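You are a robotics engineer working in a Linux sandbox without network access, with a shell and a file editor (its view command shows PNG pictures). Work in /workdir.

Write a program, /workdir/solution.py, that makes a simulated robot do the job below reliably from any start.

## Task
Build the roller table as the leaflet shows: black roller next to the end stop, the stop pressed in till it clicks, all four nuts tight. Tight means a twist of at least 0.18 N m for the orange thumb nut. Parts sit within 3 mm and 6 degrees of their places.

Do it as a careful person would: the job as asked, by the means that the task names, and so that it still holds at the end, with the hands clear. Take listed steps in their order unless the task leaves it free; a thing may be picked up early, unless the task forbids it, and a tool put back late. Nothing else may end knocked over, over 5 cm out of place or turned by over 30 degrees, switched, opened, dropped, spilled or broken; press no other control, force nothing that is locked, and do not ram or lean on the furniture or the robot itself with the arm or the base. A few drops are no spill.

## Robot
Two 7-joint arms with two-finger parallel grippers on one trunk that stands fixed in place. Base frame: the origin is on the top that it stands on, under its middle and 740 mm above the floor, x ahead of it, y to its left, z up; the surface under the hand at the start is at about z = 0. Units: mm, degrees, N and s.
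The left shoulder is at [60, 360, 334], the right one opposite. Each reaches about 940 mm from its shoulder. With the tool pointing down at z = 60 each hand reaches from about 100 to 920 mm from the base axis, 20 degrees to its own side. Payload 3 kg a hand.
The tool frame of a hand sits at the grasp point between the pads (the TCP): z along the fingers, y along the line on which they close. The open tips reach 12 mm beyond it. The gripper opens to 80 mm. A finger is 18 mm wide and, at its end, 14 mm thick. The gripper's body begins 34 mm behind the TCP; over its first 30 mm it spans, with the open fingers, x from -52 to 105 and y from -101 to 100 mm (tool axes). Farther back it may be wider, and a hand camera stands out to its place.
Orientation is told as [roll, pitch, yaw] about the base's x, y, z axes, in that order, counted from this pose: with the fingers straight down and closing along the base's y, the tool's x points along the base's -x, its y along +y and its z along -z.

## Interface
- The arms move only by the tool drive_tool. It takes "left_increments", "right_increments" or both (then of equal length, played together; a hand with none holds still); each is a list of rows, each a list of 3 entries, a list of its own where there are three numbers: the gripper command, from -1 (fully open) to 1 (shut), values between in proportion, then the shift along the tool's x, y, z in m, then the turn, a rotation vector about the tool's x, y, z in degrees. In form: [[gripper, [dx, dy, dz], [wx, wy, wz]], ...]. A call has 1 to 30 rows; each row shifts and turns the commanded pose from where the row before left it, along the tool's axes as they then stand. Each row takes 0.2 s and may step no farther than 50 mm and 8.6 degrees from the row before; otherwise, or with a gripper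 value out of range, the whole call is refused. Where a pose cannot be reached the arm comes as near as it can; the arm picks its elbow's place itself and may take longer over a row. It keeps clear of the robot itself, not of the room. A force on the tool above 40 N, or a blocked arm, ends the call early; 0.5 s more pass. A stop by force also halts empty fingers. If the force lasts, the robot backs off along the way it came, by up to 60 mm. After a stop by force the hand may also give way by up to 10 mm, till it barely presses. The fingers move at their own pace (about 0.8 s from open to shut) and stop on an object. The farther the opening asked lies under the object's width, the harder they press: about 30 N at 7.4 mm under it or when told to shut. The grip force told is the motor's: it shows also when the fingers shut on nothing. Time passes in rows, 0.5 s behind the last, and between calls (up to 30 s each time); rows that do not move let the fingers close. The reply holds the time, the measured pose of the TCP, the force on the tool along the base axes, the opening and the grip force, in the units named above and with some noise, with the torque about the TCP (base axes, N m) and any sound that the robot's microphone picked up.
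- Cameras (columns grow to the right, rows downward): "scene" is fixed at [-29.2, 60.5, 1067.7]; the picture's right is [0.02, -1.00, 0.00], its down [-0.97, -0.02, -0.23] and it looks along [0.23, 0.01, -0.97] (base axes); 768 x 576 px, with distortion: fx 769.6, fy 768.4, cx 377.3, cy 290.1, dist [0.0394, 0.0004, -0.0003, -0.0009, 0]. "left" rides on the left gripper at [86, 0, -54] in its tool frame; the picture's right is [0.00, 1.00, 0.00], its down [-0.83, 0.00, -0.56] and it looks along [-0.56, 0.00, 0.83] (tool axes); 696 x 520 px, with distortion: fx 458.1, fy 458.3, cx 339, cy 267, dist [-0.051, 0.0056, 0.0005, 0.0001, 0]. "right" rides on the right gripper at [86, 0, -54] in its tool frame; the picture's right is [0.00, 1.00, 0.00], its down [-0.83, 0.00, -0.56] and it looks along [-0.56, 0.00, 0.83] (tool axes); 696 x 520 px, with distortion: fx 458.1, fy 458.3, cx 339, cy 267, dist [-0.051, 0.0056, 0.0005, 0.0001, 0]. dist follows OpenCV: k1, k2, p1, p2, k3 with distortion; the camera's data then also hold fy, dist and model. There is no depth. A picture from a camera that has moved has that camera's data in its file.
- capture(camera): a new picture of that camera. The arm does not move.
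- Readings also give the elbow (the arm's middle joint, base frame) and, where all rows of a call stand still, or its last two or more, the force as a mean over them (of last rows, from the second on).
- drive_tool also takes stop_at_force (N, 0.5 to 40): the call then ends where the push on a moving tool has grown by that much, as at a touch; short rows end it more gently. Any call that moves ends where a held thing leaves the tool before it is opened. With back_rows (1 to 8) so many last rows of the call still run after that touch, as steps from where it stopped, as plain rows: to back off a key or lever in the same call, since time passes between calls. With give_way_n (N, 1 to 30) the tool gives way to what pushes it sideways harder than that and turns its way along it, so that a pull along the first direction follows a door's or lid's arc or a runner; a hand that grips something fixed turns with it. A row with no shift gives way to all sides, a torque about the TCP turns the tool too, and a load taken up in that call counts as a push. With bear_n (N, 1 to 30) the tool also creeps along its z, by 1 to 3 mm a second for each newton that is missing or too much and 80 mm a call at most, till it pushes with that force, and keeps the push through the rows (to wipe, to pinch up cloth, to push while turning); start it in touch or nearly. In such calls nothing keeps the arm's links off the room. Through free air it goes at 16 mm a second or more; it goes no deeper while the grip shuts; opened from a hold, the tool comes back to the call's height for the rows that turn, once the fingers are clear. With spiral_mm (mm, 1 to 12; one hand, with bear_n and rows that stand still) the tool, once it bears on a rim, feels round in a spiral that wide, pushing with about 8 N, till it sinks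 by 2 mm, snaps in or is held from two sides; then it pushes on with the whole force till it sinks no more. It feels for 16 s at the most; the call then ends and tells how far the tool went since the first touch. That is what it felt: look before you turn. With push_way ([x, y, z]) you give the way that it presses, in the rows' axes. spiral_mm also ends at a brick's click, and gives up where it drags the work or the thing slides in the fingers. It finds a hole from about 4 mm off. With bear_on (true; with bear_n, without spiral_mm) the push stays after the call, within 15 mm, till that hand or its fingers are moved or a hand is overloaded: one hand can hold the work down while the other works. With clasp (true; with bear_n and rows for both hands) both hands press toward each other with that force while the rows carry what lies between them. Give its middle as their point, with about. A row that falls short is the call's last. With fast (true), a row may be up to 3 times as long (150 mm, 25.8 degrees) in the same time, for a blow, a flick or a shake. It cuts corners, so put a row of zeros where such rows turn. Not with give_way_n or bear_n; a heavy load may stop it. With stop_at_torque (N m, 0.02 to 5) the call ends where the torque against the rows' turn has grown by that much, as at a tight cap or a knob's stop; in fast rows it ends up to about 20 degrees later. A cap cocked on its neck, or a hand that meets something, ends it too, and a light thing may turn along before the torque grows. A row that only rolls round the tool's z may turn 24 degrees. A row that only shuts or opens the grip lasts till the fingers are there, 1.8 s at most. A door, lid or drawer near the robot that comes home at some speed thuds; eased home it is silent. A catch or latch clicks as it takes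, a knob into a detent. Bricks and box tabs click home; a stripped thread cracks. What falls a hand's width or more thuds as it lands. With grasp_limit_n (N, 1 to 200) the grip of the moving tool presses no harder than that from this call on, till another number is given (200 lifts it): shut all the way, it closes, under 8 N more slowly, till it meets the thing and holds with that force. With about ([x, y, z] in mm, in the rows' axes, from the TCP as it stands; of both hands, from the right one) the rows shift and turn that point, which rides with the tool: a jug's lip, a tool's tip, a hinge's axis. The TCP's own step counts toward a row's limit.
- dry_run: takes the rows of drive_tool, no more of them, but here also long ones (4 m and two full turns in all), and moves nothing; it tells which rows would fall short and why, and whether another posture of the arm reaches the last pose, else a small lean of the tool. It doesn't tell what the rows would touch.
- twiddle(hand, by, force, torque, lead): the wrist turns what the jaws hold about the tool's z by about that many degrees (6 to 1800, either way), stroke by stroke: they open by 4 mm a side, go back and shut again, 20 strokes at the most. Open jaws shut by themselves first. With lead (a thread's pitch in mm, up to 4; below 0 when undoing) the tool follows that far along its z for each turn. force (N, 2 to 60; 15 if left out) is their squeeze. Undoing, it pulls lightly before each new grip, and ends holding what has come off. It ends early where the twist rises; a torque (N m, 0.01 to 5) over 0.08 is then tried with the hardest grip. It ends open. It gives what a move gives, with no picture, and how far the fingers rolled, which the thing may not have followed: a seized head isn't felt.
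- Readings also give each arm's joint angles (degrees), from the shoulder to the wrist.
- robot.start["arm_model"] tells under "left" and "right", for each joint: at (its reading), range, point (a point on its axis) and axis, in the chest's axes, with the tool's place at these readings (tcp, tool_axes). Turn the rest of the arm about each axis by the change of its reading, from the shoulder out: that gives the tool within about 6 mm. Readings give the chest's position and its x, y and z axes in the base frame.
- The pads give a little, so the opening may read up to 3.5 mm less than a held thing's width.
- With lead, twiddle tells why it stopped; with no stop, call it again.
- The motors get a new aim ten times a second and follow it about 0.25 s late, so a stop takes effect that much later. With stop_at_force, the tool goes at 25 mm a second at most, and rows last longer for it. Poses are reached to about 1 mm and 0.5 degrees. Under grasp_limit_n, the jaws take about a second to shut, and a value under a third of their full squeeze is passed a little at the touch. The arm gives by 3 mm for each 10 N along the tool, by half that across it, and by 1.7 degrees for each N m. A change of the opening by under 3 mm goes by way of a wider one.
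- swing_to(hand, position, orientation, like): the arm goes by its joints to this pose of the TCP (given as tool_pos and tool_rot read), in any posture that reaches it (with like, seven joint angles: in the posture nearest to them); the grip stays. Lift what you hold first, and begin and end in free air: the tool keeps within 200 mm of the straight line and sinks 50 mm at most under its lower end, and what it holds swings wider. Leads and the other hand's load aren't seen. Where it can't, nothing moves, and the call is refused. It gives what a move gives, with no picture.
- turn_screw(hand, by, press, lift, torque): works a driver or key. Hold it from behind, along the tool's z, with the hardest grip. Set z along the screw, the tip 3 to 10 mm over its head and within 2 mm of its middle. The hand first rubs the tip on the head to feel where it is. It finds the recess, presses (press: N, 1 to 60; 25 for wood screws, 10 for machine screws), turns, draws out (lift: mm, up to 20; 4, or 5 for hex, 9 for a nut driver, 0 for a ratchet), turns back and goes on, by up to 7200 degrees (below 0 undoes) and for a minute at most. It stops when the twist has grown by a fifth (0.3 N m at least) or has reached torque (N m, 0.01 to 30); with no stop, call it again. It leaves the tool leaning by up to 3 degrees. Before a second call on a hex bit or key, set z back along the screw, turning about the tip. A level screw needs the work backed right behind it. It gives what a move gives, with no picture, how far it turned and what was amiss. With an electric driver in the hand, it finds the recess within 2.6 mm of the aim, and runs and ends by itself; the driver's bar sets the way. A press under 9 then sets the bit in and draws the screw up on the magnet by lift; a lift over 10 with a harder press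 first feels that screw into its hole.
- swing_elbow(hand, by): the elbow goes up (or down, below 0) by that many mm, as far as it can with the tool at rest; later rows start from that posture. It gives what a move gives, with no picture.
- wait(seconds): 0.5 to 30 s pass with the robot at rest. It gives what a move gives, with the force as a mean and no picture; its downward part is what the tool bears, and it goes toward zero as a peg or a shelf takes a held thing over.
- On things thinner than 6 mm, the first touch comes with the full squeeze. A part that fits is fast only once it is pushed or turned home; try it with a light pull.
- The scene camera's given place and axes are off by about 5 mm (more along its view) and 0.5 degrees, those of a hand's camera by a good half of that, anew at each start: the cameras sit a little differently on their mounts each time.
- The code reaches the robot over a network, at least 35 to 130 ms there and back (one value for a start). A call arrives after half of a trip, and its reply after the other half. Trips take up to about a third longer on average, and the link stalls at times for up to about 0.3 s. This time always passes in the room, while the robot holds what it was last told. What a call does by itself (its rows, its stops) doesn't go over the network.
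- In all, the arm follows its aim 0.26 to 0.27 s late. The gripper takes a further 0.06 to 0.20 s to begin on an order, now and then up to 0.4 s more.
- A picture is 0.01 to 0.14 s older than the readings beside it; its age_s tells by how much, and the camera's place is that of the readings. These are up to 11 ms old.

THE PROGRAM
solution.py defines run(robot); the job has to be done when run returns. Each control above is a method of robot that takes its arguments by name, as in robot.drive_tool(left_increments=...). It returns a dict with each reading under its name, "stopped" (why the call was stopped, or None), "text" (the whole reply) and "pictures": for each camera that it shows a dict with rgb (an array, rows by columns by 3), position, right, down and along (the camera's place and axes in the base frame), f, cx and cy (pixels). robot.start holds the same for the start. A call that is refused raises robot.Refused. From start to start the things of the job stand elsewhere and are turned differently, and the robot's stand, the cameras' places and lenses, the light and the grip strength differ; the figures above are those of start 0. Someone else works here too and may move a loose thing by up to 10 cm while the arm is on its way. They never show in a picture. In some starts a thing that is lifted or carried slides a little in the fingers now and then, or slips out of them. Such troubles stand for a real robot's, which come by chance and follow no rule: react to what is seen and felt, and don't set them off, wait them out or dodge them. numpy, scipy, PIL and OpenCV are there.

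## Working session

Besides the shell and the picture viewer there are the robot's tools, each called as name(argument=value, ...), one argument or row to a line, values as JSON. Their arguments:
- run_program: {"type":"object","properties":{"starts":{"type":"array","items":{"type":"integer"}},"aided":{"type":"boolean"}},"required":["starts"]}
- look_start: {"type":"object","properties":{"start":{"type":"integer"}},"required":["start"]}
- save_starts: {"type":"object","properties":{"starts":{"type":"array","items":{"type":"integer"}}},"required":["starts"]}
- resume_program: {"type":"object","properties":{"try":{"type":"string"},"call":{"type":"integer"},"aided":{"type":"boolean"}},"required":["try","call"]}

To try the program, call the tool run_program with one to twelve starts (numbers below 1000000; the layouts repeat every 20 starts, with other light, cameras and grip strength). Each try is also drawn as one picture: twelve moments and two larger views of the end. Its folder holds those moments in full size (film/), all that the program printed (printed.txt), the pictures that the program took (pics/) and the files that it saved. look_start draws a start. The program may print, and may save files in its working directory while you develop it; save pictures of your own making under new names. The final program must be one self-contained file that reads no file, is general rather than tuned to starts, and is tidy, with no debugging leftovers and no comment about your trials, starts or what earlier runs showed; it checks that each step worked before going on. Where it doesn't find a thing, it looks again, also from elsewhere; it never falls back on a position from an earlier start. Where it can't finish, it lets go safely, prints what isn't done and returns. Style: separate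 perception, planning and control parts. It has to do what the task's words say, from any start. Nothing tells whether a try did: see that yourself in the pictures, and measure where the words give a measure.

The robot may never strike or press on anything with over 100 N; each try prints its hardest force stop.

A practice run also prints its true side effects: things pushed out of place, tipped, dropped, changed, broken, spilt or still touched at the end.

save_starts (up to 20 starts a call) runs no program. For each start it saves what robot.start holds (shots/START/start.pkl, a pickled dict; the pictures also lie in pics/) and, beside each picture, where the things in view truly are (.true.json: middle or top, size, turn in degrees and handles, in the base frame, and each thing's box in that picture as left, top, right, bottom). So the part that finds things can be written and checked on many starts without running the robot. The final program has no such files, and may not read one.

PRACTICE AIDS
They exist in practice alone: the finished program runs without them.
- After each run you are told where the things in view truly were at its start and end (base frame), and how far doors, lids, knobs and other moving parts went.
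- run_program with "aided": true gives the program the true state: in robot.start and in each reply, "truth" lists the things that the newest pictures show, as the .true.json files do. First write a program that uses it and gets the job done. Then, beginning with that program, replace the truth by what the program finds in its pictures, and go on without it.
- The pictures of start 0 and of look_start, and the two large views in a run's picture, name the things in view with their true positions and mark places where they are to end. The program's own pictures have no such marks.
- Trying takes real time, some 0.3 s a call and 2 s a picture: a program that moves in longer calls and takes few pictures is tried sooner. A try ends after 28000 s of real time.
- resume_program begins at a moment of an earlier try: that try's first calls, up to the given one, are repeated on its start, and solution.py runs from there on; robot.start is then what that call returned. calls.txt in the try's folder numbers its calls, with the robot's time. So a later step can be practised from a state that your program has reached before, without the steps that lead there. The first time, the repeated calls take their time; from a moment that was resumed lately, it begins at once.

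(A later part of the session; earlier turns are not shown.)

```bash
cd /workdir && cat src/p4_plan.py src/p5_control.py
```

```text
# ======================================================================================
# Planning
# ======================================================================================

DOWN = np.diag([-1.0, 1.0, -1.0])       # the tool's axes with the fingers straight down
FINGER_TIP = 12                         # beyond the tool's origin
STANDOFF = 50                           # the hand looks at a part from this far before its grip
LIFT = 12                               # straight up, out of a cradle
FIRST_TURN = 100                        # takes a nut onto its thread
TILTS = (0, 10, -10, 15, 20, 25, 30, 35, 40)


@dataclass
class Handling:
    """How one kind of part is held and put in."""
    tips: float         # height of the lowest fingertip in the part's axes
    touch: float        # the pads bear on the part up to this far over the tips
    opening: float      # of the fingers on their way to the part
    release: float      # opening that lets it go
    entry: float        # height over its seat at which the part can first meet the frame
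    push: float         # force that ends its way down
    caught: float       # from this height over its seat it cannot miss it any more
    slides: tuple = (0,)        # places along the part where it may be held
    off_middle: float = 0.0     # what each mm of that costs
    headings: tuple = (0, 180)  # turns that leave the part looking the same
    leans: tuple = (0,)         # turns about its length with which it may go in, the best first


ROLLING = Handling(-4.5, 9, 42, 27.3, 21, 2.5, 6, (0, -10, -17, -22), 1 / 12, leans=(16, 12, 8, 4, 0))
HANDLING = {
    STOP: Handling(5, 20, 36, 22, 14, 29, 5),
    BLACK: ROLLING,
    SILVER: ROLLING,
    RAIL: Handling(-3.5, 9.5, 40, 28, 21, 5, 6, (4, 40, 76), 1 / 50),
    NUT: Handling(-7.5, 12.5, 42, 33, 9, 3, THREAD + 1.6, headings=tuple(range(0, 360, 15))),
}


def skin_of(low, high, step):
    """Points spread over the faces of a block."""
    axes = [np.linspace(a, b, int(np.ceil((b - a) / step)) + 1) for a, b in zip(low, high)]
    points = np.array(list(itertools.product(*axes)))
    return points[((points == low) | (points == high)).any(1)]


PALM = np.vstack([skin_of((-22, -101, -50), (22, 101, -34), 9), skin_of((-22, -101, -108), (22, 101, -50), 22),
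                  skin_of((-53, -20, -82), (-22, 20, -45), 12), skin_of((22, -15, -98), (112, 15, -49), 14),
                  [turn(Z, angle) @ (47, 0, z) for angle in range(0, 360, 30) for z in range(-260, -107, 25)]])
FINGER = np.array([(x * np.interp(z, (-20, -4), (10.5, 9)), y * np.interp(z, (-22, -6), (26, 14.3)), z)
                   for x, y in ((-1, 0), (1, 0), (-1, 1), (0, 1), (1, 1)) for z in (*range(12, -19, -3), -26, -34)])
PAD = np.array(list(itertools.product(np.linspace(-9, 9, 13), [0], np.linspace(-8, FINGER_TIP, 15))))


def finger_points(gap):
    finger = FINGER + gap / 2 * Y
    return np.vstack([finger, finger * (1, -1, 1)])


def part_points(thing):
    return apply(thing.place, np.vstack([thing.shape.edges[::3, 0], thing.shape.skin[:, 0]]))


def grip_pose(handling, tilt, slide):
    """The tool's pose in the part's axes, with the pads' bearing patch at slide along the part."""
    rotation = turn(Y, tilt) @ DOWN
    pad = PAD @ rotation.T
    bearing = pad[pad[:, 2] <= pad[:, 2].min() + handling.touch]
    shift = (-slide - bearing[:, 0].mean(), 0, handling.tips - pad[:, 2].min())
    return pose(shift, rotation)


def backed(tool, distance):
    return tool @ pose(-distance * Z)


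def aimed(target, distance, pitch, yaw):
    """The tool's pose from which its camera looks at a point."""
    rotation = turn(Z, yaw) @ turn(Y, pitch) @ DOWN
    return pose(target - rotation @ apply(CAMERA_MOUNT, distance * Z), rotation)


def between(a, b, step, angle=8.0):
    """Evenly spaced poses on the straight way from a to b, without a."""
    change = change_between(a, b)
    count = int(max(1, np.ceil(norm(change[:3]) / step), np.ceil(norm(change[3:]) / angle)))
    return [nudged(a, change * (i + 1) / count) for i in range(count)]


class Linkage:
    """The kinematics of one arm."""

    def __init__(self, start, side):
        model = start["arm_model"][side]
        chest = pose(start["chest position"], np.transpose(start["chest axes"]))
        self.readings, self.limits = np.array(model["at"]), np.array(model["range"])
        self.points, self.axes = apply(chest, model["point"]), unit(np.array(model["axis"]) @ chest[:3, :3].T)
        self.tool = chest @ pose(model["tcp"], np.transpose(model["tool_axes"]))
        self.shoulder = self.points[0]

    def chain(self, joints):
        """The tool's pose, and a point and the axis of each joint."""
        moved, points, axes = np.eye(4), [], []
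        for point, axis, angle in zip(self.points, self.axes, joints - self.readings):
            points.append(apply(moved, point))
            axes.append(moved[:3, :3] @ axis)
            rotation = turn(axis, angle)
            moved = moved @ pose(point - rotation @ point, rotation)
        return moved @ self.tool, np.array(points), np.array(axes)

    def solve(self, tool, near=None):
        """Joint angles for a pose, elbow up or else like the angles near; None if there are none."""
        if near is None:
            away = tool[:3, 3] - self.shoulder
            near = np.array([np.degrees(np.arctan2(away[1], away[0])) * self.axes[0, 2], 0, 0, 135, 0, 45, 0])
            now, _, axes = self.chain(near)
            roll = yaw_of(inv(now) @ tool) * np.sign(axes[6] @ now[:3, 2])
            near[6] = (roll - self.limits[6].mean() + 180) % 360 - 180 + self.limits[6].mean()
        joints = np.array(near, float)
        for _ in range(20):
            now, points, axes = self.chain(joints)
            error = np.r_[(tool - now)[:3, 3] / 300, cv2.Rodrigues(tool[:3, :3] @ now[:3, :3].T)[0].ravel()]
            if norm(error) < 1e-3:
                return joints
            slopes = np.vstack([np.cross(axes, now[:3, 3] - points).T / 300, axes.T]) * (np.arange(7) != 2)
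            step = slopes.T @ np.linalg.solve(slopes @ slopes.T + 1e-4 * np.eye(6), error)
            joints += np.degrees(step) * min(1, 0.5 / np.abs(step).max())
        return None

    def slack(self, joints):
        """How far the joints are from their ends; the elbow alone may come close to its end."""
        if joints is None:
            return -np.inf
        return (np.minimum(joints - self.limits[:, 0], self.limits[:, 1] - joints) - (8, 8, 8, 0, 8, 8, 8)).min()

    def over(self, tool, height):
        """The pose raised to a height, and drawn outward if the arm cannot fold so far."""
        outward = unit((tool[:3, 3] - self.shoulder) * (1, 1, 0))
        for distance in range(0, 121, 15):
            above = pose(distance * outward) @ raised(tool, max(0, height - tool[2, 3]))
            joints = self.solve(above)
            if self.slack(joints) > (2 if height > tool[2, 3] else 0):
                return above, joints
        return None, None

    def arc(self, start, end):
        """The tool's poses while all joints turn evenly from one set of angles to another."""
        ends = self.chain(start)[0], self.chain(end)[0]
        count = int(1 + max(norm((ends[1] - ends[0])[:3, 3]) / 35, np.abs(end - start).max() / 7.5))
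        return [self.chain(joints)[0] for joints in np.linspace(start, end, count + 1)[1:]]


@dataclass
class Transfer:
    """One way of taking a part to where it is to go."""
    cost: float
    side: str
    part: Thing
    heading: float      # the part is taken as if it were turned by this much
    grip: np.ndarray    # the tool's pose in the part's axes
    seat: np.ndarray    # the part's pose in the axes of what it is put on


class Planner:
    """Chooses grips and ways that the arms can reach and that keep clear of the scene."""

    def __init__(self, scene, linkages):
        self.scene, self.linkages = scene, linkages

    def room(self, tool, points, without=None):
        """How far these points of the hand stay from everything, the boards' cradles included."""
        points = apply(tool, points)
        return min(points[:, 2].min() - CRADLE_TOP, clearance(points, self.scene.things(without)))

    def fingers_fit(self, tool, gap, without):
        """Only rollers in their slots, which give way a little, may be all but touched."""
        fingers, built = apply(tool, finger_points(gap)), self.scene.built
        return all(clearance(fingers, [thing]) > (0.3 if thing.shape in ROLLERS and thing in built else 2)
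                   for thing in self.scene.things(without) if thing is self.scene.frame
                   or thing.shape is LEAFLET or norm(thing.middle - tool[:3, 3]) < 200)

    def strain(self, side, tool, gap, without=None):
        """The cost of having the tool at a pose; infinite if the arm or the hand does not fit."""
        joints = self.linkages[side].solve(tool)
        slack = self.linkages[side].slack(joints)
        if slack < 1.5 or not self.fingers_fit(tool, gap, without):
            return np.inf
        room, straight_wrist = self.room(tool, PALM, without), max(0, 1 - abs(joints[5]) / 10)
        return np.inf if room < 3.5 else max(0, 7 - slack) / 2 + max(0, 12 - room) / 2 + straight_wrist

    def cost_of(self, side, stages, gap, part):
        """The worst strain among some poses."""
        worst = 0.0
        for tool in stages:
            worst = max(worst, self.strain(side, tool, gap, part))
            if worst == np.inf:
                break
        return worst

    def transfers(self, part, base, seat, building):
        """The ways to take a part to a seat on a base, the best first."""
        handling, found = HANDLING[part.shape], []
        threading, way = building and part.shape is NUT, norm((base @ seat)[:2, 3] - part.middle[:2]) / 100
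        turns = range(0, FIRST_TURN + 1, 20) if threading else [0]
        sides = [side for side, linkage in self.linkages.items() if part.middle[1] * np.sign(linkage.shoulder[1]) > -120]
        for side, tilt, slide in itertools.product(sides, [0] if threading else TILTS, handling.slides):
            grip = grip_pose(handling, tilt, slide)
            least = way + abs(tilt) / 12 + abs(slide) * handling.off_middle
            if sum(transfer.cost < least for transfer in found) > 8:
                continue
            takes, puts = [], []
            for heading in handling.headings:
                tool = part.place @ spin(Z, heading) @ grip
                stages = raised(tool, LIFT), tool, backed(tool, STANDOFF)
                takes.append((self.cost_of(side, stages, handling.opening, part), heading, yaw_of(tool)))
            takes = sorted(take for take in takes if take[0] < np.inf)
            for heading, lean in itertools.product(handling.headings * bool(takes), handling.leans if building else [0]):
                place = seat @ spin(X, -lean) @ spin(Z, heading)
                stages = [raised(base @ place @ grip, handling.entry + 9)] + [base @ place @ spin(Z, -t) @ grip for t in turns]
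                cost = self.cost_of(side, stages, part.shape.width - 1, part) + (handling.leans[0] - lean) / 10
                puts += [(cost, place, yaw_of(stages[0]))] * bool(cost < np.inf)
            for put_cost, place, put_yaw in puts:
                cost, heading = min((least + put_cost + cost + abs((put_yaw - yaw + 180) % 360 - 180) / 120, heading)
                                    for cost, heading, yaw in takes)
                found.append(Transfer(cost, side, part, heading, grip, place))
        return sorted(found, key=lambda transfer: transfer.cost)

    def relay_spots(self, part, seat):
        """The free places from which a part could go to its seat, the best first."""
        rated = []
        for spot in self.scene.free_spots(part)[:4]:
            onward = self.transfers(Thing(part.shape, spot), self.scene.frame.place, seat, True)
            rated += [(transfer.cost + norm(spot[:3, 3] - part.middle) / 100, spot) for transfer in onward[:1]]
        return [spot for _, spot in sorted(rated, key=lambda entry: entry[0])]

    def turning_room(self, side, tool, axis):
        """How far the tool can go round an upright axis, anticlockwise and clockwise."""
        linkage, ends = self.linkages[side], []
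        for way in (1, -1):
            angle, near = 0, linkage.solve(tool)
            while near is not None:
                turned = pose(axis) @ spin(Z, way * (angle + 6)) @ pose(-axis) @ tool
                near = linkage.solve(turned, near)
                if linkage.slack(near) < 2 or self.room(turned, PALM) < 8:
                    break
                angle += 6
            ends.append(angle)
        return ends

    def turning_grips(self, axis):
        """Upright grips on a seated nut as (span of a stroke, side, the tool's pose at its start)."""
        found = []
        for side, heading in itertools.product(self.linkages, range(0, 360, 60)):
            tool = at(*axis, heading) @ grip_pose(HANDLING[NUT], 0, 0)
            if self.linkages[side].slack(self.linkages[side].solve(tool)) > 2 and self.room(tool, PALM) > 8:
                back, forth = self.turning_room(side, tool, axis)
                found.append((back + forth, side, tool @ spin(Z, -back)))
        return found

    def route(self, side, start, goal, points, without=None):
        """Poses that lead the hand from start to goal over everything; None if there is no way."""
        linkage = self.linkages[side]
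        ends = [(tool[:3, 3], self.room(tool, points, without)) for tool in (start, goal)]

        def passable(tool):
            needed = min(16, *(room + 0.15 * norm(tool[:3, 3] - end) for end, room in ends))
            return self.room(tool, points, without) > needed - 1.5

        lowest = min(start[2, 3], goal[2, 3])
        for height in lowest + np.array([0, 25, 50, 75, 100, 130, 170, 220, 280]):
            (first, first_joints), (last, last_joints) = linkage.over(start, height), linkage.over(goal, height)
            if first is None or last is None:
                continue
            straights = between(start, first, 25), between(last, goal, 25)
            poses = straights[0] + linkage.arc(first_joints, last_joints)[:-1] + [last] + straights[1]
            if all(map(passable, poses)) and all(linkage.slack(linkage.solve(p)) > 0 for p in sum(straights, [])):
                return poses
        return None

    def frame_views(self, side):
        """Poses that show the frame from different sides, to calibrate a camera by."""
        wanted = ((-90, 200, 34, 0), (-30, 180, 15, -45), (40, 180, 15, 45), (110, 200, 34, 0))
        poses = []
        for along, distance, pitch, yaw in wanted:
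            target = apply(self.scene.frame.place, (along, 0, WALL_TOP))
            options = (aimed(target, distance + more, pitch + steeper, yaw)
                       for more, steeper in itertools.product((0, 40, 80), (0, 10, 20)))
            poses += itertools.islice((tool for tool in options if self.strain(side, tool, 80) < 1
                                       and self.room(tool, np.vstack([PALM, finger_points(80)])) > 25), 1)
        return poses


# ======================================================================================
# Control
# ======================================================================================

class Mishap(Exception):
    """A step went wrong in a way that a fresh look may mend."""


class Link:
    """The robot, its latest readings and all that it has heard."""

    def __init__(self, robot):
        self.robot, self.readings, self.sounds = robot, robot.start, []

    def call(self, name, **arguments):
        try:
            self.readings = getattr(self.robot, name)(**arguments)
        except self.robot.Refused as refusal:
            raise Mishap(f"the robot refused a move: {refusal}") from refusal
        for line in re.findall("heard:.*", self.readings["text"]):
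            self.sounds += re.findall("snap|pop", line)
        return self.readings


class Arm:
    """One arm with its gripper and camera."""

    def __init__(self, link, side):
        self.link, self.side = link, side
        self.linkage, self.camera = Linkage(link.readings, side), Camera()
        self.opening = 80.0     # asked of the fingers
        self.load = None        # the held part, in the tool's axes
        self.aim = self.tool    # the commanded pose, which the joints reach only in small jumps

    def reading(self, name):
        return np.array(self.link.readings[f"{self.side}_{name}"], float)

    @property
    def tool(self):
        rotation = Rotation.from_euler("xyz", self.reading("tool_rot"), degrees=True).as_matrix()
        return pose(self.reading("tool_pos"), rotation @ DOWN)

    @property
    def gap(self):
        return float(self.reading("finger_gap"))

    @property
    def carried(self):
        """The held part in the base's axes."""
        return Thing(self.load.shape, self.tool @ self.load.place)

    @property
    def twist(self):
        """The torque with which the tool turns what it holds about its z."""
        return -self.reading("ft_torque") @ self.tool[:3, 2]

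    def outline(self, opening=0.0):
        """Points on the hand and its load, in the tool's axes."""
        load = [part_points(self.load)] if self.load else []
        return np.vstack([PALM, finger_points(max(self.gap, opening)), *load])

    def grips(self, shape):
        return shape.width - 3.5 < self.gap < shape.width + 1.2

    def look(self):
        picture = self.link.robot.capture(camera=self.side)["pictures"][self.side]
        return View(picture, self.camera, self.tool, self.gap)

    def row(self, change=(0, 0, 0, 0, 0, 0)):
        return [1 - self.opening / 40, [float(v) / 1000 for v in change[:3]], [float(v) for v in change[3:]]]

    def rows_through(self, poses, step=45.0, angle=8.4):
        stops = [self.aim]
        for goal in poses:
            stops += between(stops[-1], goal, step, angle)
        return [self.row(change_between(a, b)) for a, b in zip(stops, stops[1:])]

    def rolls(self, angle, step):
        count = int(np.ceil(abs(angle) / step))
        return [self.row((0, 0, 0, 0, 0, angle / count)) for _ in range(count)]

    def drive(self, rows, **options):
        """Plays rows; tells whether they ran to their end."""
        for first in range(0, len(rows), 30):
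            batch = rows[first:first + 30]
            stopped = self.link.call("drive_tool", **{f"{self.side}_increments": batch}, **options)["stopped"]
            for _, shift, rotation in batch:
                self.aim = nudged(self.aim, np.r_[1000 * np.array(shift), rotation])
            error = change_between(self.aim, self.tool)
            self.aim = self.tool if stopped or "bear_n" in options or norm(error) > 2 else nudged(self.aim, 0.35 * error)
            if stopped:
                return False
        return True

    def follow(self, poses, step=45.0, **options):
        """Goes through poses in free air."""
        arrived = self.drive(self.rows_through(poses, step) + [self.row()], **options)
        if self.load and not self.grips(self.load.shape):
            raise Mishap(f"the {self.load.shape.name} slipped out of the fingers")
        if not arrived or norm(change_between(self.tool, poses[-1])) > 6:
            raise Mishap(f"the {self.side} hand was stopped on its way")

    def can_follow(self, poses):
        """Asks the robot whether the arm gets through these poses clear of itself."""
        stops = [self.aim, *poses]
        rows = [self.row(change_between(a, b)) for a, b in zip(stops, stops[1:])]
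        try:
            return f"{self.side} hand would fall short" not in self.link.robot.dry_run(**{f"{self.side}_increments": rows})
        except self.link.robot.Refused:
            return False

    def lower(self, start, depth, step, force):
        """Goes straight down from a pose close by till it is pushed back; tells whether that happened."""
        return not self.drive(self.rows_through([start, raised(start, -depth)], step), stop_at_force=force)

    def set_fingers(self, opening):
        self.opening = opening
        self.drive([self.row()])

    def let_go(self, opening):
        self.load = None
        self.set_fingers(opening)

    def rest(self):
        self.link.call("wait", seconds=0.5)

    def take_posture(self, joints):
        """Turns the joints to other angles for the same pose of the tool."""
        self.link.call("swing_to", hand=self.side, position=self.reading("tool_pos").tolist(),
                       orientation=self.reading("tool_rot").tolist(), like=joints.tolist())
        self.aim = self.tool
```

```bash
cd /workdir && cat src/p6_job.py
```

```text
# ======================================================================================
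# The job
# ======================================================================================

HIGH = 340                                  # the hands are over everything at this height
PARKS = {"left": (380, 540), "right": (380, -540)}
LOOKOUTS = {"left": [(350, 450), (350, 130), (350, 290), (450, 540), (280, 200), (470, 200)],
            "right": [(350, -170), (350, 130), (350, -20), (400, -420), (280, -100), (470, -100)]}
TIGHT = 0.24                                # N m, a third more than the task asks
FREE_TURN, FULL_TURN = 1850, 3600           # a nut is still loose after the first, surely home after the second
TRIES = 6


def lookout(x, y):
    return pose((x, y, HIGH), turn(Y, CAMERA_TILT) @ DOWN)


class Builder:
    """Carries out the leaflet's steps."""

    def __init__(self, robot):
        self.link = Link(robot)
        self.arms = {side: Arm(self.link, side) for side in PARKS}
        self.scene = Scene([arm.linkage.shoulder for arm in self.arms.values()])
        self.planner = Planner(self.scene, {side: arm.linkage for side, arm in self.arms.items()})
        self.origin = None      # where the held part was taken from

    # ---- moving about

    def travel(self, arm, goal, opening=None):
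        self.ease_posture(arm)
        route = self.planner.route(arm.side, arm.tool, goal, arm.outline(opening or 0))
        if route is None and arm.tool[2, 3] < HIGH - 60:
            arm.drive(arm.rows_through([raised(arm.aim, 60)], 10))
            route = self.planner.route(arm.side, arm.tool, goal, arm.outline(opening or 0))
        if route is None:
            raise Mishap(f"the {arm.side} hand has no clear way")
        if opening:
            arm.opening = opening
        arm.follow(route)
        if self.ease_posture(arm):
            arm.follow([goal])

    def ease_posture(self, arm):
        """Brings the elbow back up if the arm has wound itself out of the planned posture; tells whether it did."""
        joints, wanted = arm.reading("joint angles"), arm.linkage.solve(arm.tool)
        eased = (abs(joints[2]) > 32 and arm.linkage.slack(wanted) > 2
                 and min(self.planner.room(tool, arm.outline()) for tool in arm.linkage.arc(joints, wanted)) > 15)
        if eased:
            arm.take_posture(wanted)
        return eased

    def park(self, arm):
        if norm(arm.tool[:2, 3] - PARKS[arm.side]) > 20:
            self.travel(arm, lookout(*PARKS[arm.side]))

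    def take_turn(self, side):
        """Parks the other arm and returns this one."""
        for arm in self.arms.values():
            if arm.side != side:
                self.park(arm)
        return self.arms[side]

    # ---- looking

    def look_down(self, side, x, y):
        arm = self.take_turn(side)
        self.travel(arm, lookout(x, y), 80)
        return arm.look()

    def survey(self):
        """Finds the frame, the leaflet and the parts, and calibrates both cameras."""
        for arm in self.arms.values():
            arm.follow([raised(arm.tool, HIGH - arm.tool[2, 3])])
        views = [view for side in self.arms for view in self.get_bearings(side)]
        self.scene.leaflet = find_leaflet(views, [self.scene.frame]) or self.scene.leaflet
        for view in sorted(views, key=lambda view: -norm(view.tool[:2, 3] - self.scene.frame.middle[:2])):
            if len(self.scene.loose) < len(STEPS):
                self.scene.add_parts(view)

    def get_bearings(self, side):
        """Looks from above till the frame shows, then calibrates this arm's camera on it."""
        arm, scene = self.arms[side], self.scene
        views = [self.look_down(side, *LOOKOUTS[side][0])]
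        for x, y in LOOKOUTS[side][1:]:
            views.append(self.look_down(side, x, y))
            frame = find_frame(views[-1])
            if frame is None:
                continue
            scene.frame = Thing(FRAME, frame)
            scene.leaflet = scene.leaflet or find_leaflet(views, [scene.frame])
            if scene.leaflet is None:
                continue
            close_views = [views[-1]]
            for tool in self.planner.frame_views(side):
                self.travel(arm, tool)
                close_views.append(arm.look())
            frame = calibrate(arm.camera, close_views, frame)
            if frame is not None:
                scene.frame.place = frame
                return views
        raise Mishap(f"the {side} camera did not find the frame and the leaflet")

    def search(self, near, satisfied):
        """Takes stock from above, first over a given point and then from everywhere else."""
        for side in sorted(LOOKOUTS, key=lambda side: norm(self.arms[side].tool[:2, 3] - near[:2])):
            for place in sorted(LOOKOUTS[side], key=lambda place: norm(place - near[:2] - (80, 0))):
                self.scene.take_stock(self.look_down(side, *place))
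                if satisfied():
                    return

    # ---- planning a step

    def first_workable(self, transfers, base):
        """The first of these transfers that has clear ways and that the robot agrees to."""
        for transfer in transfers[:12]:
            part, side = transfer.part, transfer.side
            grasp, home = part.place @ spin(Z, transfer.heading) @ transfer.grip, base @ transfer.seat @ transfer.grip
            arm, handling = self.take_turn(side), HANDLING[part.shape]
            self.ease_posture(arm)
            load = np.vstack([PALM, finger_points(part.shape.width), apply(inv(grasp), part_points(part))])
            there = self.planner.route(side, arm.tool, backed(grasp, STANDOFF), arm.outline(handling.opening))
            back = self.planner.route(side, raised(grasp, LIFT), raised(home, handling.entry + 9), load, part)
            if there and back and arm.can_follow([*thinned(there), grasp, *thinned(back), home]):
                return transfer
        return None

    def choose(self, shape, seat):
        """A transfer of a loose part to its seat; first sets one down anew if none can go at once."""
        for _ in range(2):
            frame = self.scene.frame.place
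            parts = sorted(self.scene.parts(shape), key=lambda part: norm(part.middle - (frame @ seat)[:3, 3]))
            for part in parts:
                transfer = self.first_workable(self.planner.transfers(part, frame, seat, True), frame)
                if transfer:
                    return transfer
            if not any(self.relay(part, seat) for part in parts):
                break
        raise Mishap(f"no {shape.name} can be reached")

    def relay(self, part, seat):
        """Sets a part down where it can be taken up better; tells whether there was such a place."""
        for spot in self.planner.relay_spots(part, seat):
            transfer = self.first_workable(self.planner.transfers(part, np.eye(4), spot, False), np.eye(4))
            if transfer:
                self.put_down(self.fetch(transfer), transfer.seat)
                return True
        return False

    # ---- handling a part

    def fetch(self, transfer):
        """Takes up the part; returns the arm that holds it."""
        arm, part, handling = self.arms[transfer.side], transfer.part, HANDLING[transfer.part.shape]
        part.place = part.place @ spin(Z, transfer.heading)
        self.travel(arm, backed(part.place @ transfer.grip, STANDOFF), handling.opening)
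        if not self.scene.refit(part, arm.look()):
            raise Mishap(f"the {part.shape.name} is no longer where it was")
        grasp = part.place @ transfer.grip
        arm.follow([backed(grasp, 25), *between(backed(grasp, 12), grasp, 3)], step=5, stop_at_force=6)
        arm.set_fingers(0)
        if not arm.grips(part.shape):
            arm.set_fingers(handling.opening)
            raise Mishap(f"the fingers did not close well on the {part.shape.name}")
        held = inv(arm.tool) @ part.place
        arm.load, self.origin = Thing(part.shape, squared(held, inv(transfer.grip))), part.place
        self.scene.take_away(part)
        arm.follow([raised(arm.aim, LIFT)], step=6)
        return arm

    def put_down(self, arm, place):
        """Lays the held part down gently, outside the frame."""
        shape = arm.load.shape
        self.travel(arm, raised(place, 2 * LIFT) @ inv(arm.load.place))
        arm.load.place = find_in_hand(arm.look(), arm.load)
        goal = raised(place, 6) @ inv(arm.load.place)
        arm.follow([goal])
        arm.lower(goal, 6 + BOARD_TOP + 3, 1.5, 3)
        self.scene.loose.append(Thing(shape, at(*arm.carried.middle[:2], place[2, 3], yaw_of(place))))
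        arm.let_go(HANDLING[shape].opening)
        self.back_off(arm)

    def back_off(self, arm):
        """Draws the open fingers out: up along their pads, then backward."""
        across = arm.aim[:3, 1]
        above = pose(14 * unit(Z - across[2] * across)) @ arm.aim
        arm.follow([above, backed(above, 28)], step=7)

    def line_up(self, arm, place):
        """Brings the held part just over its place in the frame, by pictures that show both."""
        entry = HANDLING[arm.load.shape].entry
        beside = pose(-25 * np.sign(place[1, 3]) * Y) @ place if arm.load.shape is RAIL else place

        def over(spot, height):
            return raised(self.scene.frame.place @ spot, entry + height) @ inv(arm.load.place)

        for _ in range(4):
            self.travel(arm, over(beside, 9))
            view = arm.look()
            arm.load.place = find_in_hand(view, arm.load)
            if not self.scene.track_frame(view, arm.carried):
                raise Mishap("the frame is no longer where it was")
            if norm((over(beside, 9) - arm.tool)[:2, 3]) < 4:
                arm.follow([over(place, 7), over(place, 5)], step=13)
                arm.follow([over(place, 3)])
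                return over(place, 3)
        raise Mishap(f"the {arm.load.shape.name} cannot be lined up")

    def height_over(self, arm, place):
        return arm.carried.middle[2] - place[2, 3]

    def insert(self, arm, place):
        """Lowers the held part till it is home; a nut only as far as its thread begins."""
        shape, handling = arm.load.shape, HANDLING[arm.load.shape]
        for miss in (0, 0, 0.9, -0.9, 1.8, -1.8):
            goal = self.line_up(arm, place @ pose(miss * X))
            touched = arm.lower(goal, handling.entry + handling.push / 2 + 9, 2 if shape is STOP else 1.2, handling.push)
            if shape is NUT:
                home = self.start_thread(arm, place)
            else:
                home = touched and self.height_over(arm, place) < handling.caught
            if home:
                return
            arm.follow([raised(arm.aim, handling.entry + 9 - self.height_over(arm, place))], step=5)
        raise Mishap(f"the {shape.name} does not go in")

    def start_thread(self, arm, place):
        """Turns the nut onto its stud under a light push; tells whether it had slid over the stud's tip."""
        if self.height_over(arm, place) > THREAD + 1.6:
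            arm.drive([arm.row()] * 5, bear_n=5)
        if not THREAD - 2.6 < self.height_over(arm, place) < THREAD + 1.6:
            return False
        axis = pose(arm.carried.middle)
        poses = [axis @ spin(Z, -angle) @ inv(axis) @ arm.aim for angle in np.linspace(0, FIRST_TURN, 16)[1:]]
        arm.drive(arm.rows_through(poses), bear_n=4, push_way=(-arm.tool[2, :3]).tolist())
        return True

    def build_in(self, seat):
        transfer = self.choose(seat.shape, seat.place)
        arm = self.fetch(transfer)
        self.insert(arm, transfer.seat)
        seat.fast, seat.hand = seat.shape is not NUT, (arm.side, transfer.seat @ transfer.grip)
        arm.let_go(HANDLING[seat.shape].release)
        self.back_off(arm)
        view = arm.look()
        self.scene.track_frame(view, Thing(seat.shape, self.scene.frame.place @ seat.place))
        if not self.scene.check_seat(seat, view):
            raise Mishap(f"the {seat.shape.name} does not show in its place")

    def press_in(self, seat):
        """Pushes the end stop down with shut fingers till it clicks."""
        side, tool = seat.hand
        arm, clicked_before = self.take_turn(side), "snap" in self.link.sounds
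        self.travel(arm, raised(self.scene.frame.place @ tool, 50), 1)
        if not (self.scene.track_frame(view := arm.look()) and self.scene.check_seat(seat, view)):
            raise Mishap("the end stop is no longer in its socket")
        start = raised(self.scene.frame.place @ tool, 28)
        arm.follow([start], step=8)
        arm.lower(start, 26, 1.5, 32)
        arm.follow([raised(arm.aim, 30)], step=8)
        if clicked_before:
            self.link.sounds.append("snap")
        if self.link.sounds[-1:] != ["snap"]:
            raise Mishap("the end stop does not click")

    # ---- tightening a nut

    def straddle(self, seat):
        """Brings open fingers round a started nut; returns the arm and the span of its strokes."""
        nearest = min(self.arms, key=lambda side: norm(self.arms[side].tool[:3, 3] - seat.part.middle))
        grips = self.planner.turning_grips(apply(self.scene.frame.place, seat.place[:3, 3]))
        for span, side, first in sorted(grips, key=lambda grip: -min(grip[0], 240) * (1 + (grip[1] == nearest))):
            arm = self.take_turn(side)
            over = raised(first, 40)
            if span >= 30 and self.planner.route(side, arm.tool, over, arm.outline(HANDLING[NUT].opening)):
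                break
        else:
            raise Mishap("no hand has room to turn the nut")
        self.travel(arm, over, HANDLING[NUT].release)
        view = arm.look()
        if not (self.scene.track_frame(view) and self.scene.check_seat(seat, view)):
            raise Mishap("the nut is no longer on its stud")
        first[:2, 3] = seat.part.middle[:2]
        arm.follow([raised(first, 25), raised(first, THREAD)], step=5, stop_at_force=6)
        return arm, first, span

    def tighten(self, seat):
        """Runs a started nut down its stud, stroke by stroke, and pulls it tight."""
        arm, first, span = self.straddle(seat)
        turned = FIRST_TURN
        while not seat.fast:
            if turned > FULL_TURN:
                raise Mishap("the nut does not get tight")
            arm.set_fingers(0)
            if not arm.grips(NUT):
                raise Mishap("the fingers did not close well on the nut")
            quick = np.clip(FREE_TURN - turned, 0, span)
            slow = min(span - quick, 6 * (29 - np.ceil(quick / 24)))
            ran = arm.drive(arm.rolls(quick, 24) + arm.rolls(slow, 6), stop_at_torque=0.1)
            if not ran:
                seat.fast = self.pull_tight(arm, span - (yaw_of(first) - yaw_of(arm.aim) + 10) % 360 + 10)
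            ahead = (yaw_of(first) - yaw_of(arm.aim) + 10) % 360 - 10
            turned += ahead
            arm.opening = HANDLING[NUT].release
            if not seat.fast:
                arm.drive([arm.row()] + arm.rolls(-ahead, 24))
                arm.follow([raised(first, max(0, THREAD - turned / 360))])
        arm.set_fingers(HANDLING[NUT].release)
        self.back_off(arm)

    def pull_tight(self, arm, room):
        """Turns on in small steps till the twist is reached; tells whether it was."""
        for _ in range(int(min(room, 75) / 3)):
            if arm.twist > TIGHT - 0.03:
                twists = []
                for _ in range(4):
                    arm.rest()
                    twists.append(arm.twist)
                if np.mean(twists) > TIGHT:
                    return True
            arm.drive(arm.rolls(3, 1.5))
        return False

    # ---- the whole job

    def free_hands(self):
        """Puts back what a hand still holds, and draws the fingers out of the work."""
        for arm in self.arms.values():
            if arm.load and arm.grips(arm.load.shape):
                self.put_down(arm, self.origin)
            elif arm.tool[2, 3] < 110:
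                arm.let_go(max(arm.gap + 4, arm.opening))
                self.back_off(arm)
            arm.load = None

    def recover(self):
        """Frees the hands and looks at everything afresh."""
        scene = self.scene
        self.free_hands()
        lowest = min(self.arms.values(), key=lambda arm: arm.tool[2, 3])
        self.search(lowest.tool[:3, 3], lambda: len(scene.loose) + len(scene.built) >= len(STEPS))

    def next_seat(self):
        self.scene.seats[0].fast = self.link.sounds[-1:] == ["snap"]
        return self.scene.next_seat()

    def build(self):
        self.survey()
        troubled = len(self.scene.loose) < len(STEPS)
        while seat := self.next_seat():
            try:
                if troubled:
                    troubled = False
                    self.recover()
                elif seat.part and seat.shape is NUT:
                    self.tighten(seat)
                elif seat.part and seat.shape is STOP:
                    self.press_in(seat)
                else:
                    self.build_in(seat)
            except Mishap as mishap:
                print(f"{seat.shape.name}: {mishap}")
                troubled, seat.mishaps = True, seat.mishaps + 1
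                if seat.mishaps >= TRIES:
                    raise

    def finish(self):
        try:
            self.free_hands()
            for arm in self.arms.values():
                self.park(arm)
        except Mishap as mishap:
            print(f"Could not draw back: {mishap}")


def thinned(poses, count=12):
    return [poses[i] for i in np.unique(np.linspace(0, len(poses) - 1, count).astype(int))]


def squared(held, planned):
    """The pose of a part between the pads: as it lay, but centred and squared by them."""
    change = change_between(planned, held)
    return nudged(planned, change * (1, 0, 1, 0, 1, 0))


def run(robot):
    builder = Builder(robot)
    try:
        builder.build()
    except Mishap as mishap:
        print(f"Giving up: {mishap}")
    builder.finish()
    undone = [seat.shape.name for seat in builder.scene.seats if not (seat.part and seat.fast)]
    print("Not done: " + ", ".join(undone) if undone else "The roller table is built.")
```

```bash
cd /workdir && cat dv.py sm2.py lg.sh nuts.py tplan.py x1.py; ls runs | tail -20
```

```text
"""dev helpers: load the parts as one module, and make views from saved shots"""
import glob,pickle,sys
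import numpy as np
np.set_printoptions(precision=2,suppress=True,linewidth=200)
src=''.join(open(f).read() for f in sorted(glob.glob('/workdir/src/p*.py')))
open('/tmp/sol_dev.py','w').write(src); sys.path.insert(0,'/tmp')
from sol_dev import *
from sm import montage
def views(path,cams=None):
    S=pickle.load(open(path,'rb')); cams=cams or {'left':Camera(),'right':Camera()}; V=[]
    for s in S:
        v=View(s['pic'],cams[s['hand']],pose(*s['pose']),s['gap']); v.rgb=s['pic']['rgb']; v.tag=s['tag']; v.hand=s['hand']; v.truth=s.get('truth'); V.append(v)
    return V,cams
def draw(v,things,others=(),scale=1.5,crop=False):
    im=cv2.resize(np.clip(v.image,0,255).astype(np.uint8),None,fx=scale,fy=scale,interpolation=cv2.INTER_CUBIC); A=[]
    for t in things:
        P,_=t.shape.outline(apply(inv(t.place),v.place[:3,3])); P=apply(t.place,P); P=P[v.shows(P,[o for o in others if o is not t])]
        for p in (v.project(P)+0.5)*scale-0.5:
            x,y=np.round(p).astype(int); im[y:y+1+(scale<3),x:x+1+(scale<3)]=(0,255,255); A.append((x,y))
    if crop and A:
        a=np.maximum(np.min(A,0)-25,0);b=np.max(A,0)+25; im=im[a[1]:b[1],a[0]:b[0]]
    return im
import json,os
from PIL import Image
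SH={s.name:s for s in (FRAME,STOP,RAIL,NUT,BLACK,SILVER,LEAFLET)}; SH['post']=FOOT
def metas(run):
    M=pickle.load(open(f'/workdir/runs/{run}/meta.pkl','rb')); F=sorted((f for f in glob.glob(f'/workdir/runs/{run}/pics/*.png') if '/000_' not in f),key=lambda f:int(os.path.basename(f).split('_')[0]))
    for m,f in zip(M,F): m['file']=f[:-4]
    return M
def rview(run,m):
    if isinstance(m,int): m=[x for x in metas(run) if x['n']>=m][0]
    f=m['file']
    pic=json.load(open(f+'.json')); pic['rgb']=np.array(Image.open(f+'.png').convert('RGB'))
    c=Camera(); c.mount=m['mount']; c.grey=m['grey']; v=View(pic,c,m['tool'],m['gap']); v.m=m; v.rgb=pic['rgb']
    v.things=[Thing(SH[n],p) for n,p in m['things'] if n!='post']; v.frame=next((t for t in v.things if t.shape is FRAME),None)
    v.load=m['load'] and Thing(SH[m['load'][0]],m['load'][1]); v.carried=v.load and Thing(v.load.shape,v.tool@v.load.place)
    return v
def save(ims,path,cols=2):
    h=max(i.shape[0] for i in ims); w=max(i.shape[1] for i in ims); rows=-(-len(ims)//cols); o=np.zeros((rows*h,cols*w,3),np.uint8)
    for k,i in enumerate(ims): o[k//cols*h:k//cols*h+i.shape[0],k%cols*w:k%cols*w+i.shape[1]]=i
    Image.fromarray(o).save(path)
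def builder(run,n):
    """a Builder with the scene as it was at a look"""
    v=rview(run,n); s=int(run.split('start')[1])%20
    class R: start=pickle.load(open(f'/workdir/shots/{s}/start.pkl','rb'))
    b=Builder(R); sc=b.scene; T=v.things; sc.frame=T[0]; sc.leaflet=T[1]; k=v.m['built']
    for seat,t in zip(sc.seats,T[2:2+k]): seat.part=t; seat.fast=True
    sc.loose=T[2+k:]; return b,v
import sys,re
for d in sys.argv[1:]:
    print('#####',d); line=''; n=0; first=False
    for l in open(f'runs/{d}/log.txt'):
        l=l.rstrip()
        m=re.match(r'#(\d+)',l)
        if m: n=m.group(1)
        if l.startswith('== build_in') or l.startswith('== tighten') or l.startswith('== recover'):
            print(line); line=f'{n} '+l[3:].replace('build_in ','').replace(' roller','')[:8]; last=None
        elif l.startswith('   plan') and 'None' not in l:
            t=eval(l[8:l.rindex(')')+1]); line+=f' {t[1][0].upper()} t{t[5][1]:.0f} x{t[4][0]:.0f} l{t[7]}'
        elif l.startswith('== insert'): first=True
        elif l.startswith('   fit find_in_hand') and first:
            v=eval(l[l.index('['):l.index(']')+1]); line+=f' hand({v[0]:.1f},{v[1]:.1f},{v[2]:.1f},{v[4]:.0f}|{l.split()[-2]})'; first=False
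        elif l.startswith('   height'):
            if l!=last: line+=f' h{float(l.split()[1]):.1f}'
            last=l
        elif l.startswith('   fit track_frame') and 'recover' not in line:
            v=eval(l[l.index('['):l.index(']')+1]); s=float(l.split()[-2]); c=int(l.split()[-1])
            if max(map(abs,v))>1 or s<.6 or c<60: line+=f' fr({v[0]:.1f},{v[1]:.1f},{v[5]:.1f}|{s},{c})'
        elif l.startswith('   straddle'): line+=l[2:]
        elif re.match('[a-zA-Z]',l): line+=f' !{n} '+l.split(': ')[-1].replace('the ','')
    print(line)
#!/bin/bash
# lg.sh run from_call to_call
awk -v a=$2 -v b=$3 '/^#[0-9]+/{n=substr($1,2)+0} n>=a && n<=b' runs/$1/log.txt | sed -e "s/, /,/g; s/{'stop_at_force': \([0-9]*\)}/f\1/; s/ drive / /; s/\.0\([],]\)/\1/g; s/changed by//; s/find_in_hand/hand/; s/track_frame frame/frame/; s/ roller//; s/ (left)//; s/ (right)//" | cut -c1-${4:-200}
import re,sys
for run in sys.argv[1:]:
    on=False
    for l in open(f'runs/{run}/log.txt'):
        if l.startswith('== '):
            on=l.startswith('== tighten'); 
            if on: print('\n',run,'TIGHTEN',end=' ')
        m=re.match(r'#(\d+) \S+ (\w+) [lr](\d+) (.*?)\[.*?, .*?, (.*?)\] \[.*?, .*?, (.*?)\] F .* T (\S+) gap (\S+) q \[.*?\](.*)',l)
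        if not(on and m): continue
        n,kind,rows,opt,z,yaw,T,gap,rest=m.groups()
        if 'torque' in opt: print(f'|z{z} g{gap}'+(f' STOP {yaw}:{T}' if 'row' in rest else ''),end=' ')
        elif float(gap)<27 and kind=='wait': print(f'{float(T)*100:.0f}',end=',')
        elif float(gap)<27 and rows!='1': print(f'({float(T)*100:.0f})',end='')
        if 'heard' in l: print(rest,end='')
print()
"""offline: plan the whole job on the true layouts with a robot that does as told"""
from dv import *
import json,time,sol_dev
NM={'silver roller':SILVER,'black brake roller':BLACK,'purple guide rail':RAIL,'orange thumb nut':NUT,'pink end stop':STOP}
def layout(s,b):
    T={}
    for f in glob.glob(f'shots/{s}/pics/*.true.json'):
        for t in json.load(open(f))['things']: T[(t['name'],tuple(t['centre']))]=t
    sc=b.scene
    for t in T.values():
        c=t['centre']; n=t['name']
        if n=='roller table frame': sc.frame=Thing(FRAME,at(c[0],c[1],0,t['yaw'])@pose(-13.5*X))
        elif n=='leaflet': lf=t
        elif n in NM:
            sh=NM[n]; sc.loose.append(Thing(sh,at(c[0],c[1],8+sh.rest,t['yaw']+(0 if sh in(RAIL,NUT) else 90))))
    sc.leaflet=Thing(LEAFLET,at(*lf['centre'][:2],0,lf['yaw'])@pose(-96.5*Y))
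    R=sorted(sc.parts(SILVER),key=lambda p:p.middle[1])
    while len(sc.parts(SILVER))<5:
        p=Thing(SILVER,pose(R[-1].middle-R[-2].middle)@R[-1].place); sc.loose.append(p); R.append(p)
    if len(sc.parts(NUT))<4: sc.loose.append(Thing(NUT,at(205,-286,18)))
    return lf
if __name__=='__main__':
  for s in map(int,sys.argv[1:]):
    class R: start=pickle.load(open(f'shots/{s}/start.pkl','rb'))
    b=Builder(R); lf=layout(s,b); sc=b.scene; pl=b.planner; out=[]; t0=time.time()
    cur={h:lookout(*PARKS[h]) for h in PARKS}
    def workable(trs,base):
        for k,tr in enumerate(trs[:12]):
            part,side=tr.part,tr.side; h=HANDLING[part.shape]; grasp,home=part.place@spin(Z,tr.heading)@tr.grip,base@tr.seat@tr.grip
            room=[max(g[0] for g in pl.turning_grips((base@tr.seat)[:3,3]))] if part.shape is NUT and tr.seat[2,3]>50 else None
            load=np.vstack([PALM,finger_points(part.shape.width),apply(inv(grasp),part_points(part))])
            there=pl.route(side,cur[side],backed(grasp,STANDOFF),np.vstack([PALM,finger_points(h.opening)]))
            back=pl.route(side,raised(grasp,LIFT),raised(home,h.entry+9),load,part)
            if there and back:
                cur[side]=backed(home,40)
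                g=Rotation.from_matrix(tr.grip[:3,:3]@DOWN).as_euler('xyz',degrees=True); sl=tr.grip[0,3]-grip_pose(h,g[1],0)[0,3]
                out.append(f"{part.shape.name[:3]}{side[0].upper()} {tr.cost:.1f} t{g[1]:.0f}"+(f" x{sl:.0f}" if abs(sl)>1 else '')+(f" l{np.degrees(np.arccos(min(1,tr.seat[2,2]))):.0f}" if part.shape.width==25 else '')+(f" {sum(room)}" if room else '')+(f" #{k}" if k else ''))
                return tr
    for S in sc.seats:
        shape,seat=S.shape,S.place
        tr=None
        for rnd in range(2):
            parts=sorted(sc.parts(shape),key=lambda p:norm(p.middle-(sc.frame.place@seat)[:3,3]))
            for part in parts:
                tr=workable(pl.transfers(part,sc.frame.place,seat,True),sc.frame.place)
                if tr: break
            if tr: break
            r=None
            for part in parts:
                for spot in pl.relay_spots(part,seat):
                    r=workable(pl.transfers(part,np.eye(4),spot,False),np.eye(4))
                    if r: part.place=r.seat; out[-1]='~'+out[-1]; break
                if r: break
        if not tr: out.append('FAIL '+shape.name); S.part=Thing(shape,sc.frame.place@seat); continue
        sc.take_away(tr.part); S.part=Thing(shape,sc.frame.place@seat)
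    print(s,round(time.time()-t0),'|'.join(out),flush=True)

def run(robot):
    b = Builder(robot); b.survey(); seat = b.scene.seats[0]
    report = lambda *a: _print(*a)
    arm = b.arms['right']
    # finger detours in free air
    b.travel(arm, lookout(350, -170), 40)
    for a, c in ((40, 41.5), (40, 42.8), (40, 43.3), (40, 44), (40, 38)):
        arm.set_fingers(a); g0 = arm.gap; t0 = b.link.readings['clock']
        arm.opening = c; arm.drive([arm.row((0.3, 0, 0, 0, 0, 0))]); g1 = arm.gap; t1 = b.link.readings['clock']; arm.rest()
        report('air', g0, c, g1, round(t1 - t0, 1), arm.gap)
    tr = b.choose(STOP, seat.place); arm = b.fetch(tr)
    goal = b.line_up(arm, tr.seat); arm.lower(goal, 26, 1.2, 5)
    report('touch', round(b.height_over(arm, tr.seat), 1), b.link.sounds)
    for f in (6, 10, 14, 18, 22, 26, 30):
        arm.drive([arm.row()] * 8, bear_n=f, push_way=(-arm.tool[2, :3]).tolist(), bear_on=True)
        report('bear', f, round(b.height_over(arm, tr.seat), 1), arm.reading('ft_force'), arm.reading('ft_torque'), b.link.sounds)
        if b.link.sounds: break
    arm.let_go(22); b.back_off(arm); report(b.link.sounds)
    seat.part = Thing(STOP, b.scene.frame.place @ seat.place)
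    seat = b.scene.seats[1]; tr = b.choose(BLACK, seat.place); arm = b.fetch(tr)
    b.travel(arm, raised(b.origin, 20) @ inv(arm.load.place)); arm.lower(arm.aim, 26, 1.2, 2.5)
    for o in (27.3, 28, 28.6, 29.5):
        g0 = arm.gap; t0 = b.link.readings['clock']; arm.opening = o; arm.drive([arm.row((0, 0, -0.2, 0, 0, 0))]); g1 = arm.gap; t1 = b.link.readings['clock']; arm.rest(); g2 = arm.gap
        arm.set_fingers(0); t2 = b.link.readings['clock']; arm.set_fingers(o); t3 = b.link.readings['clock']; arm.set_fingers(0)
        report('roller', g0, o, g1, round(t1 - t0, 1), g2, 'still row', round(t3 - t2, 1))
    arm.let_go(40); b.back_off(arm)
010_start0
011_start0
012_start0
012_start4
012_start7
013_start0
014_start0
014_start1
014_start2
014_start3
014_start4
014_start5
015_start0
015_start1
015_start2
015_start3
015_start4
015_start5
016_start2
016_start3
```

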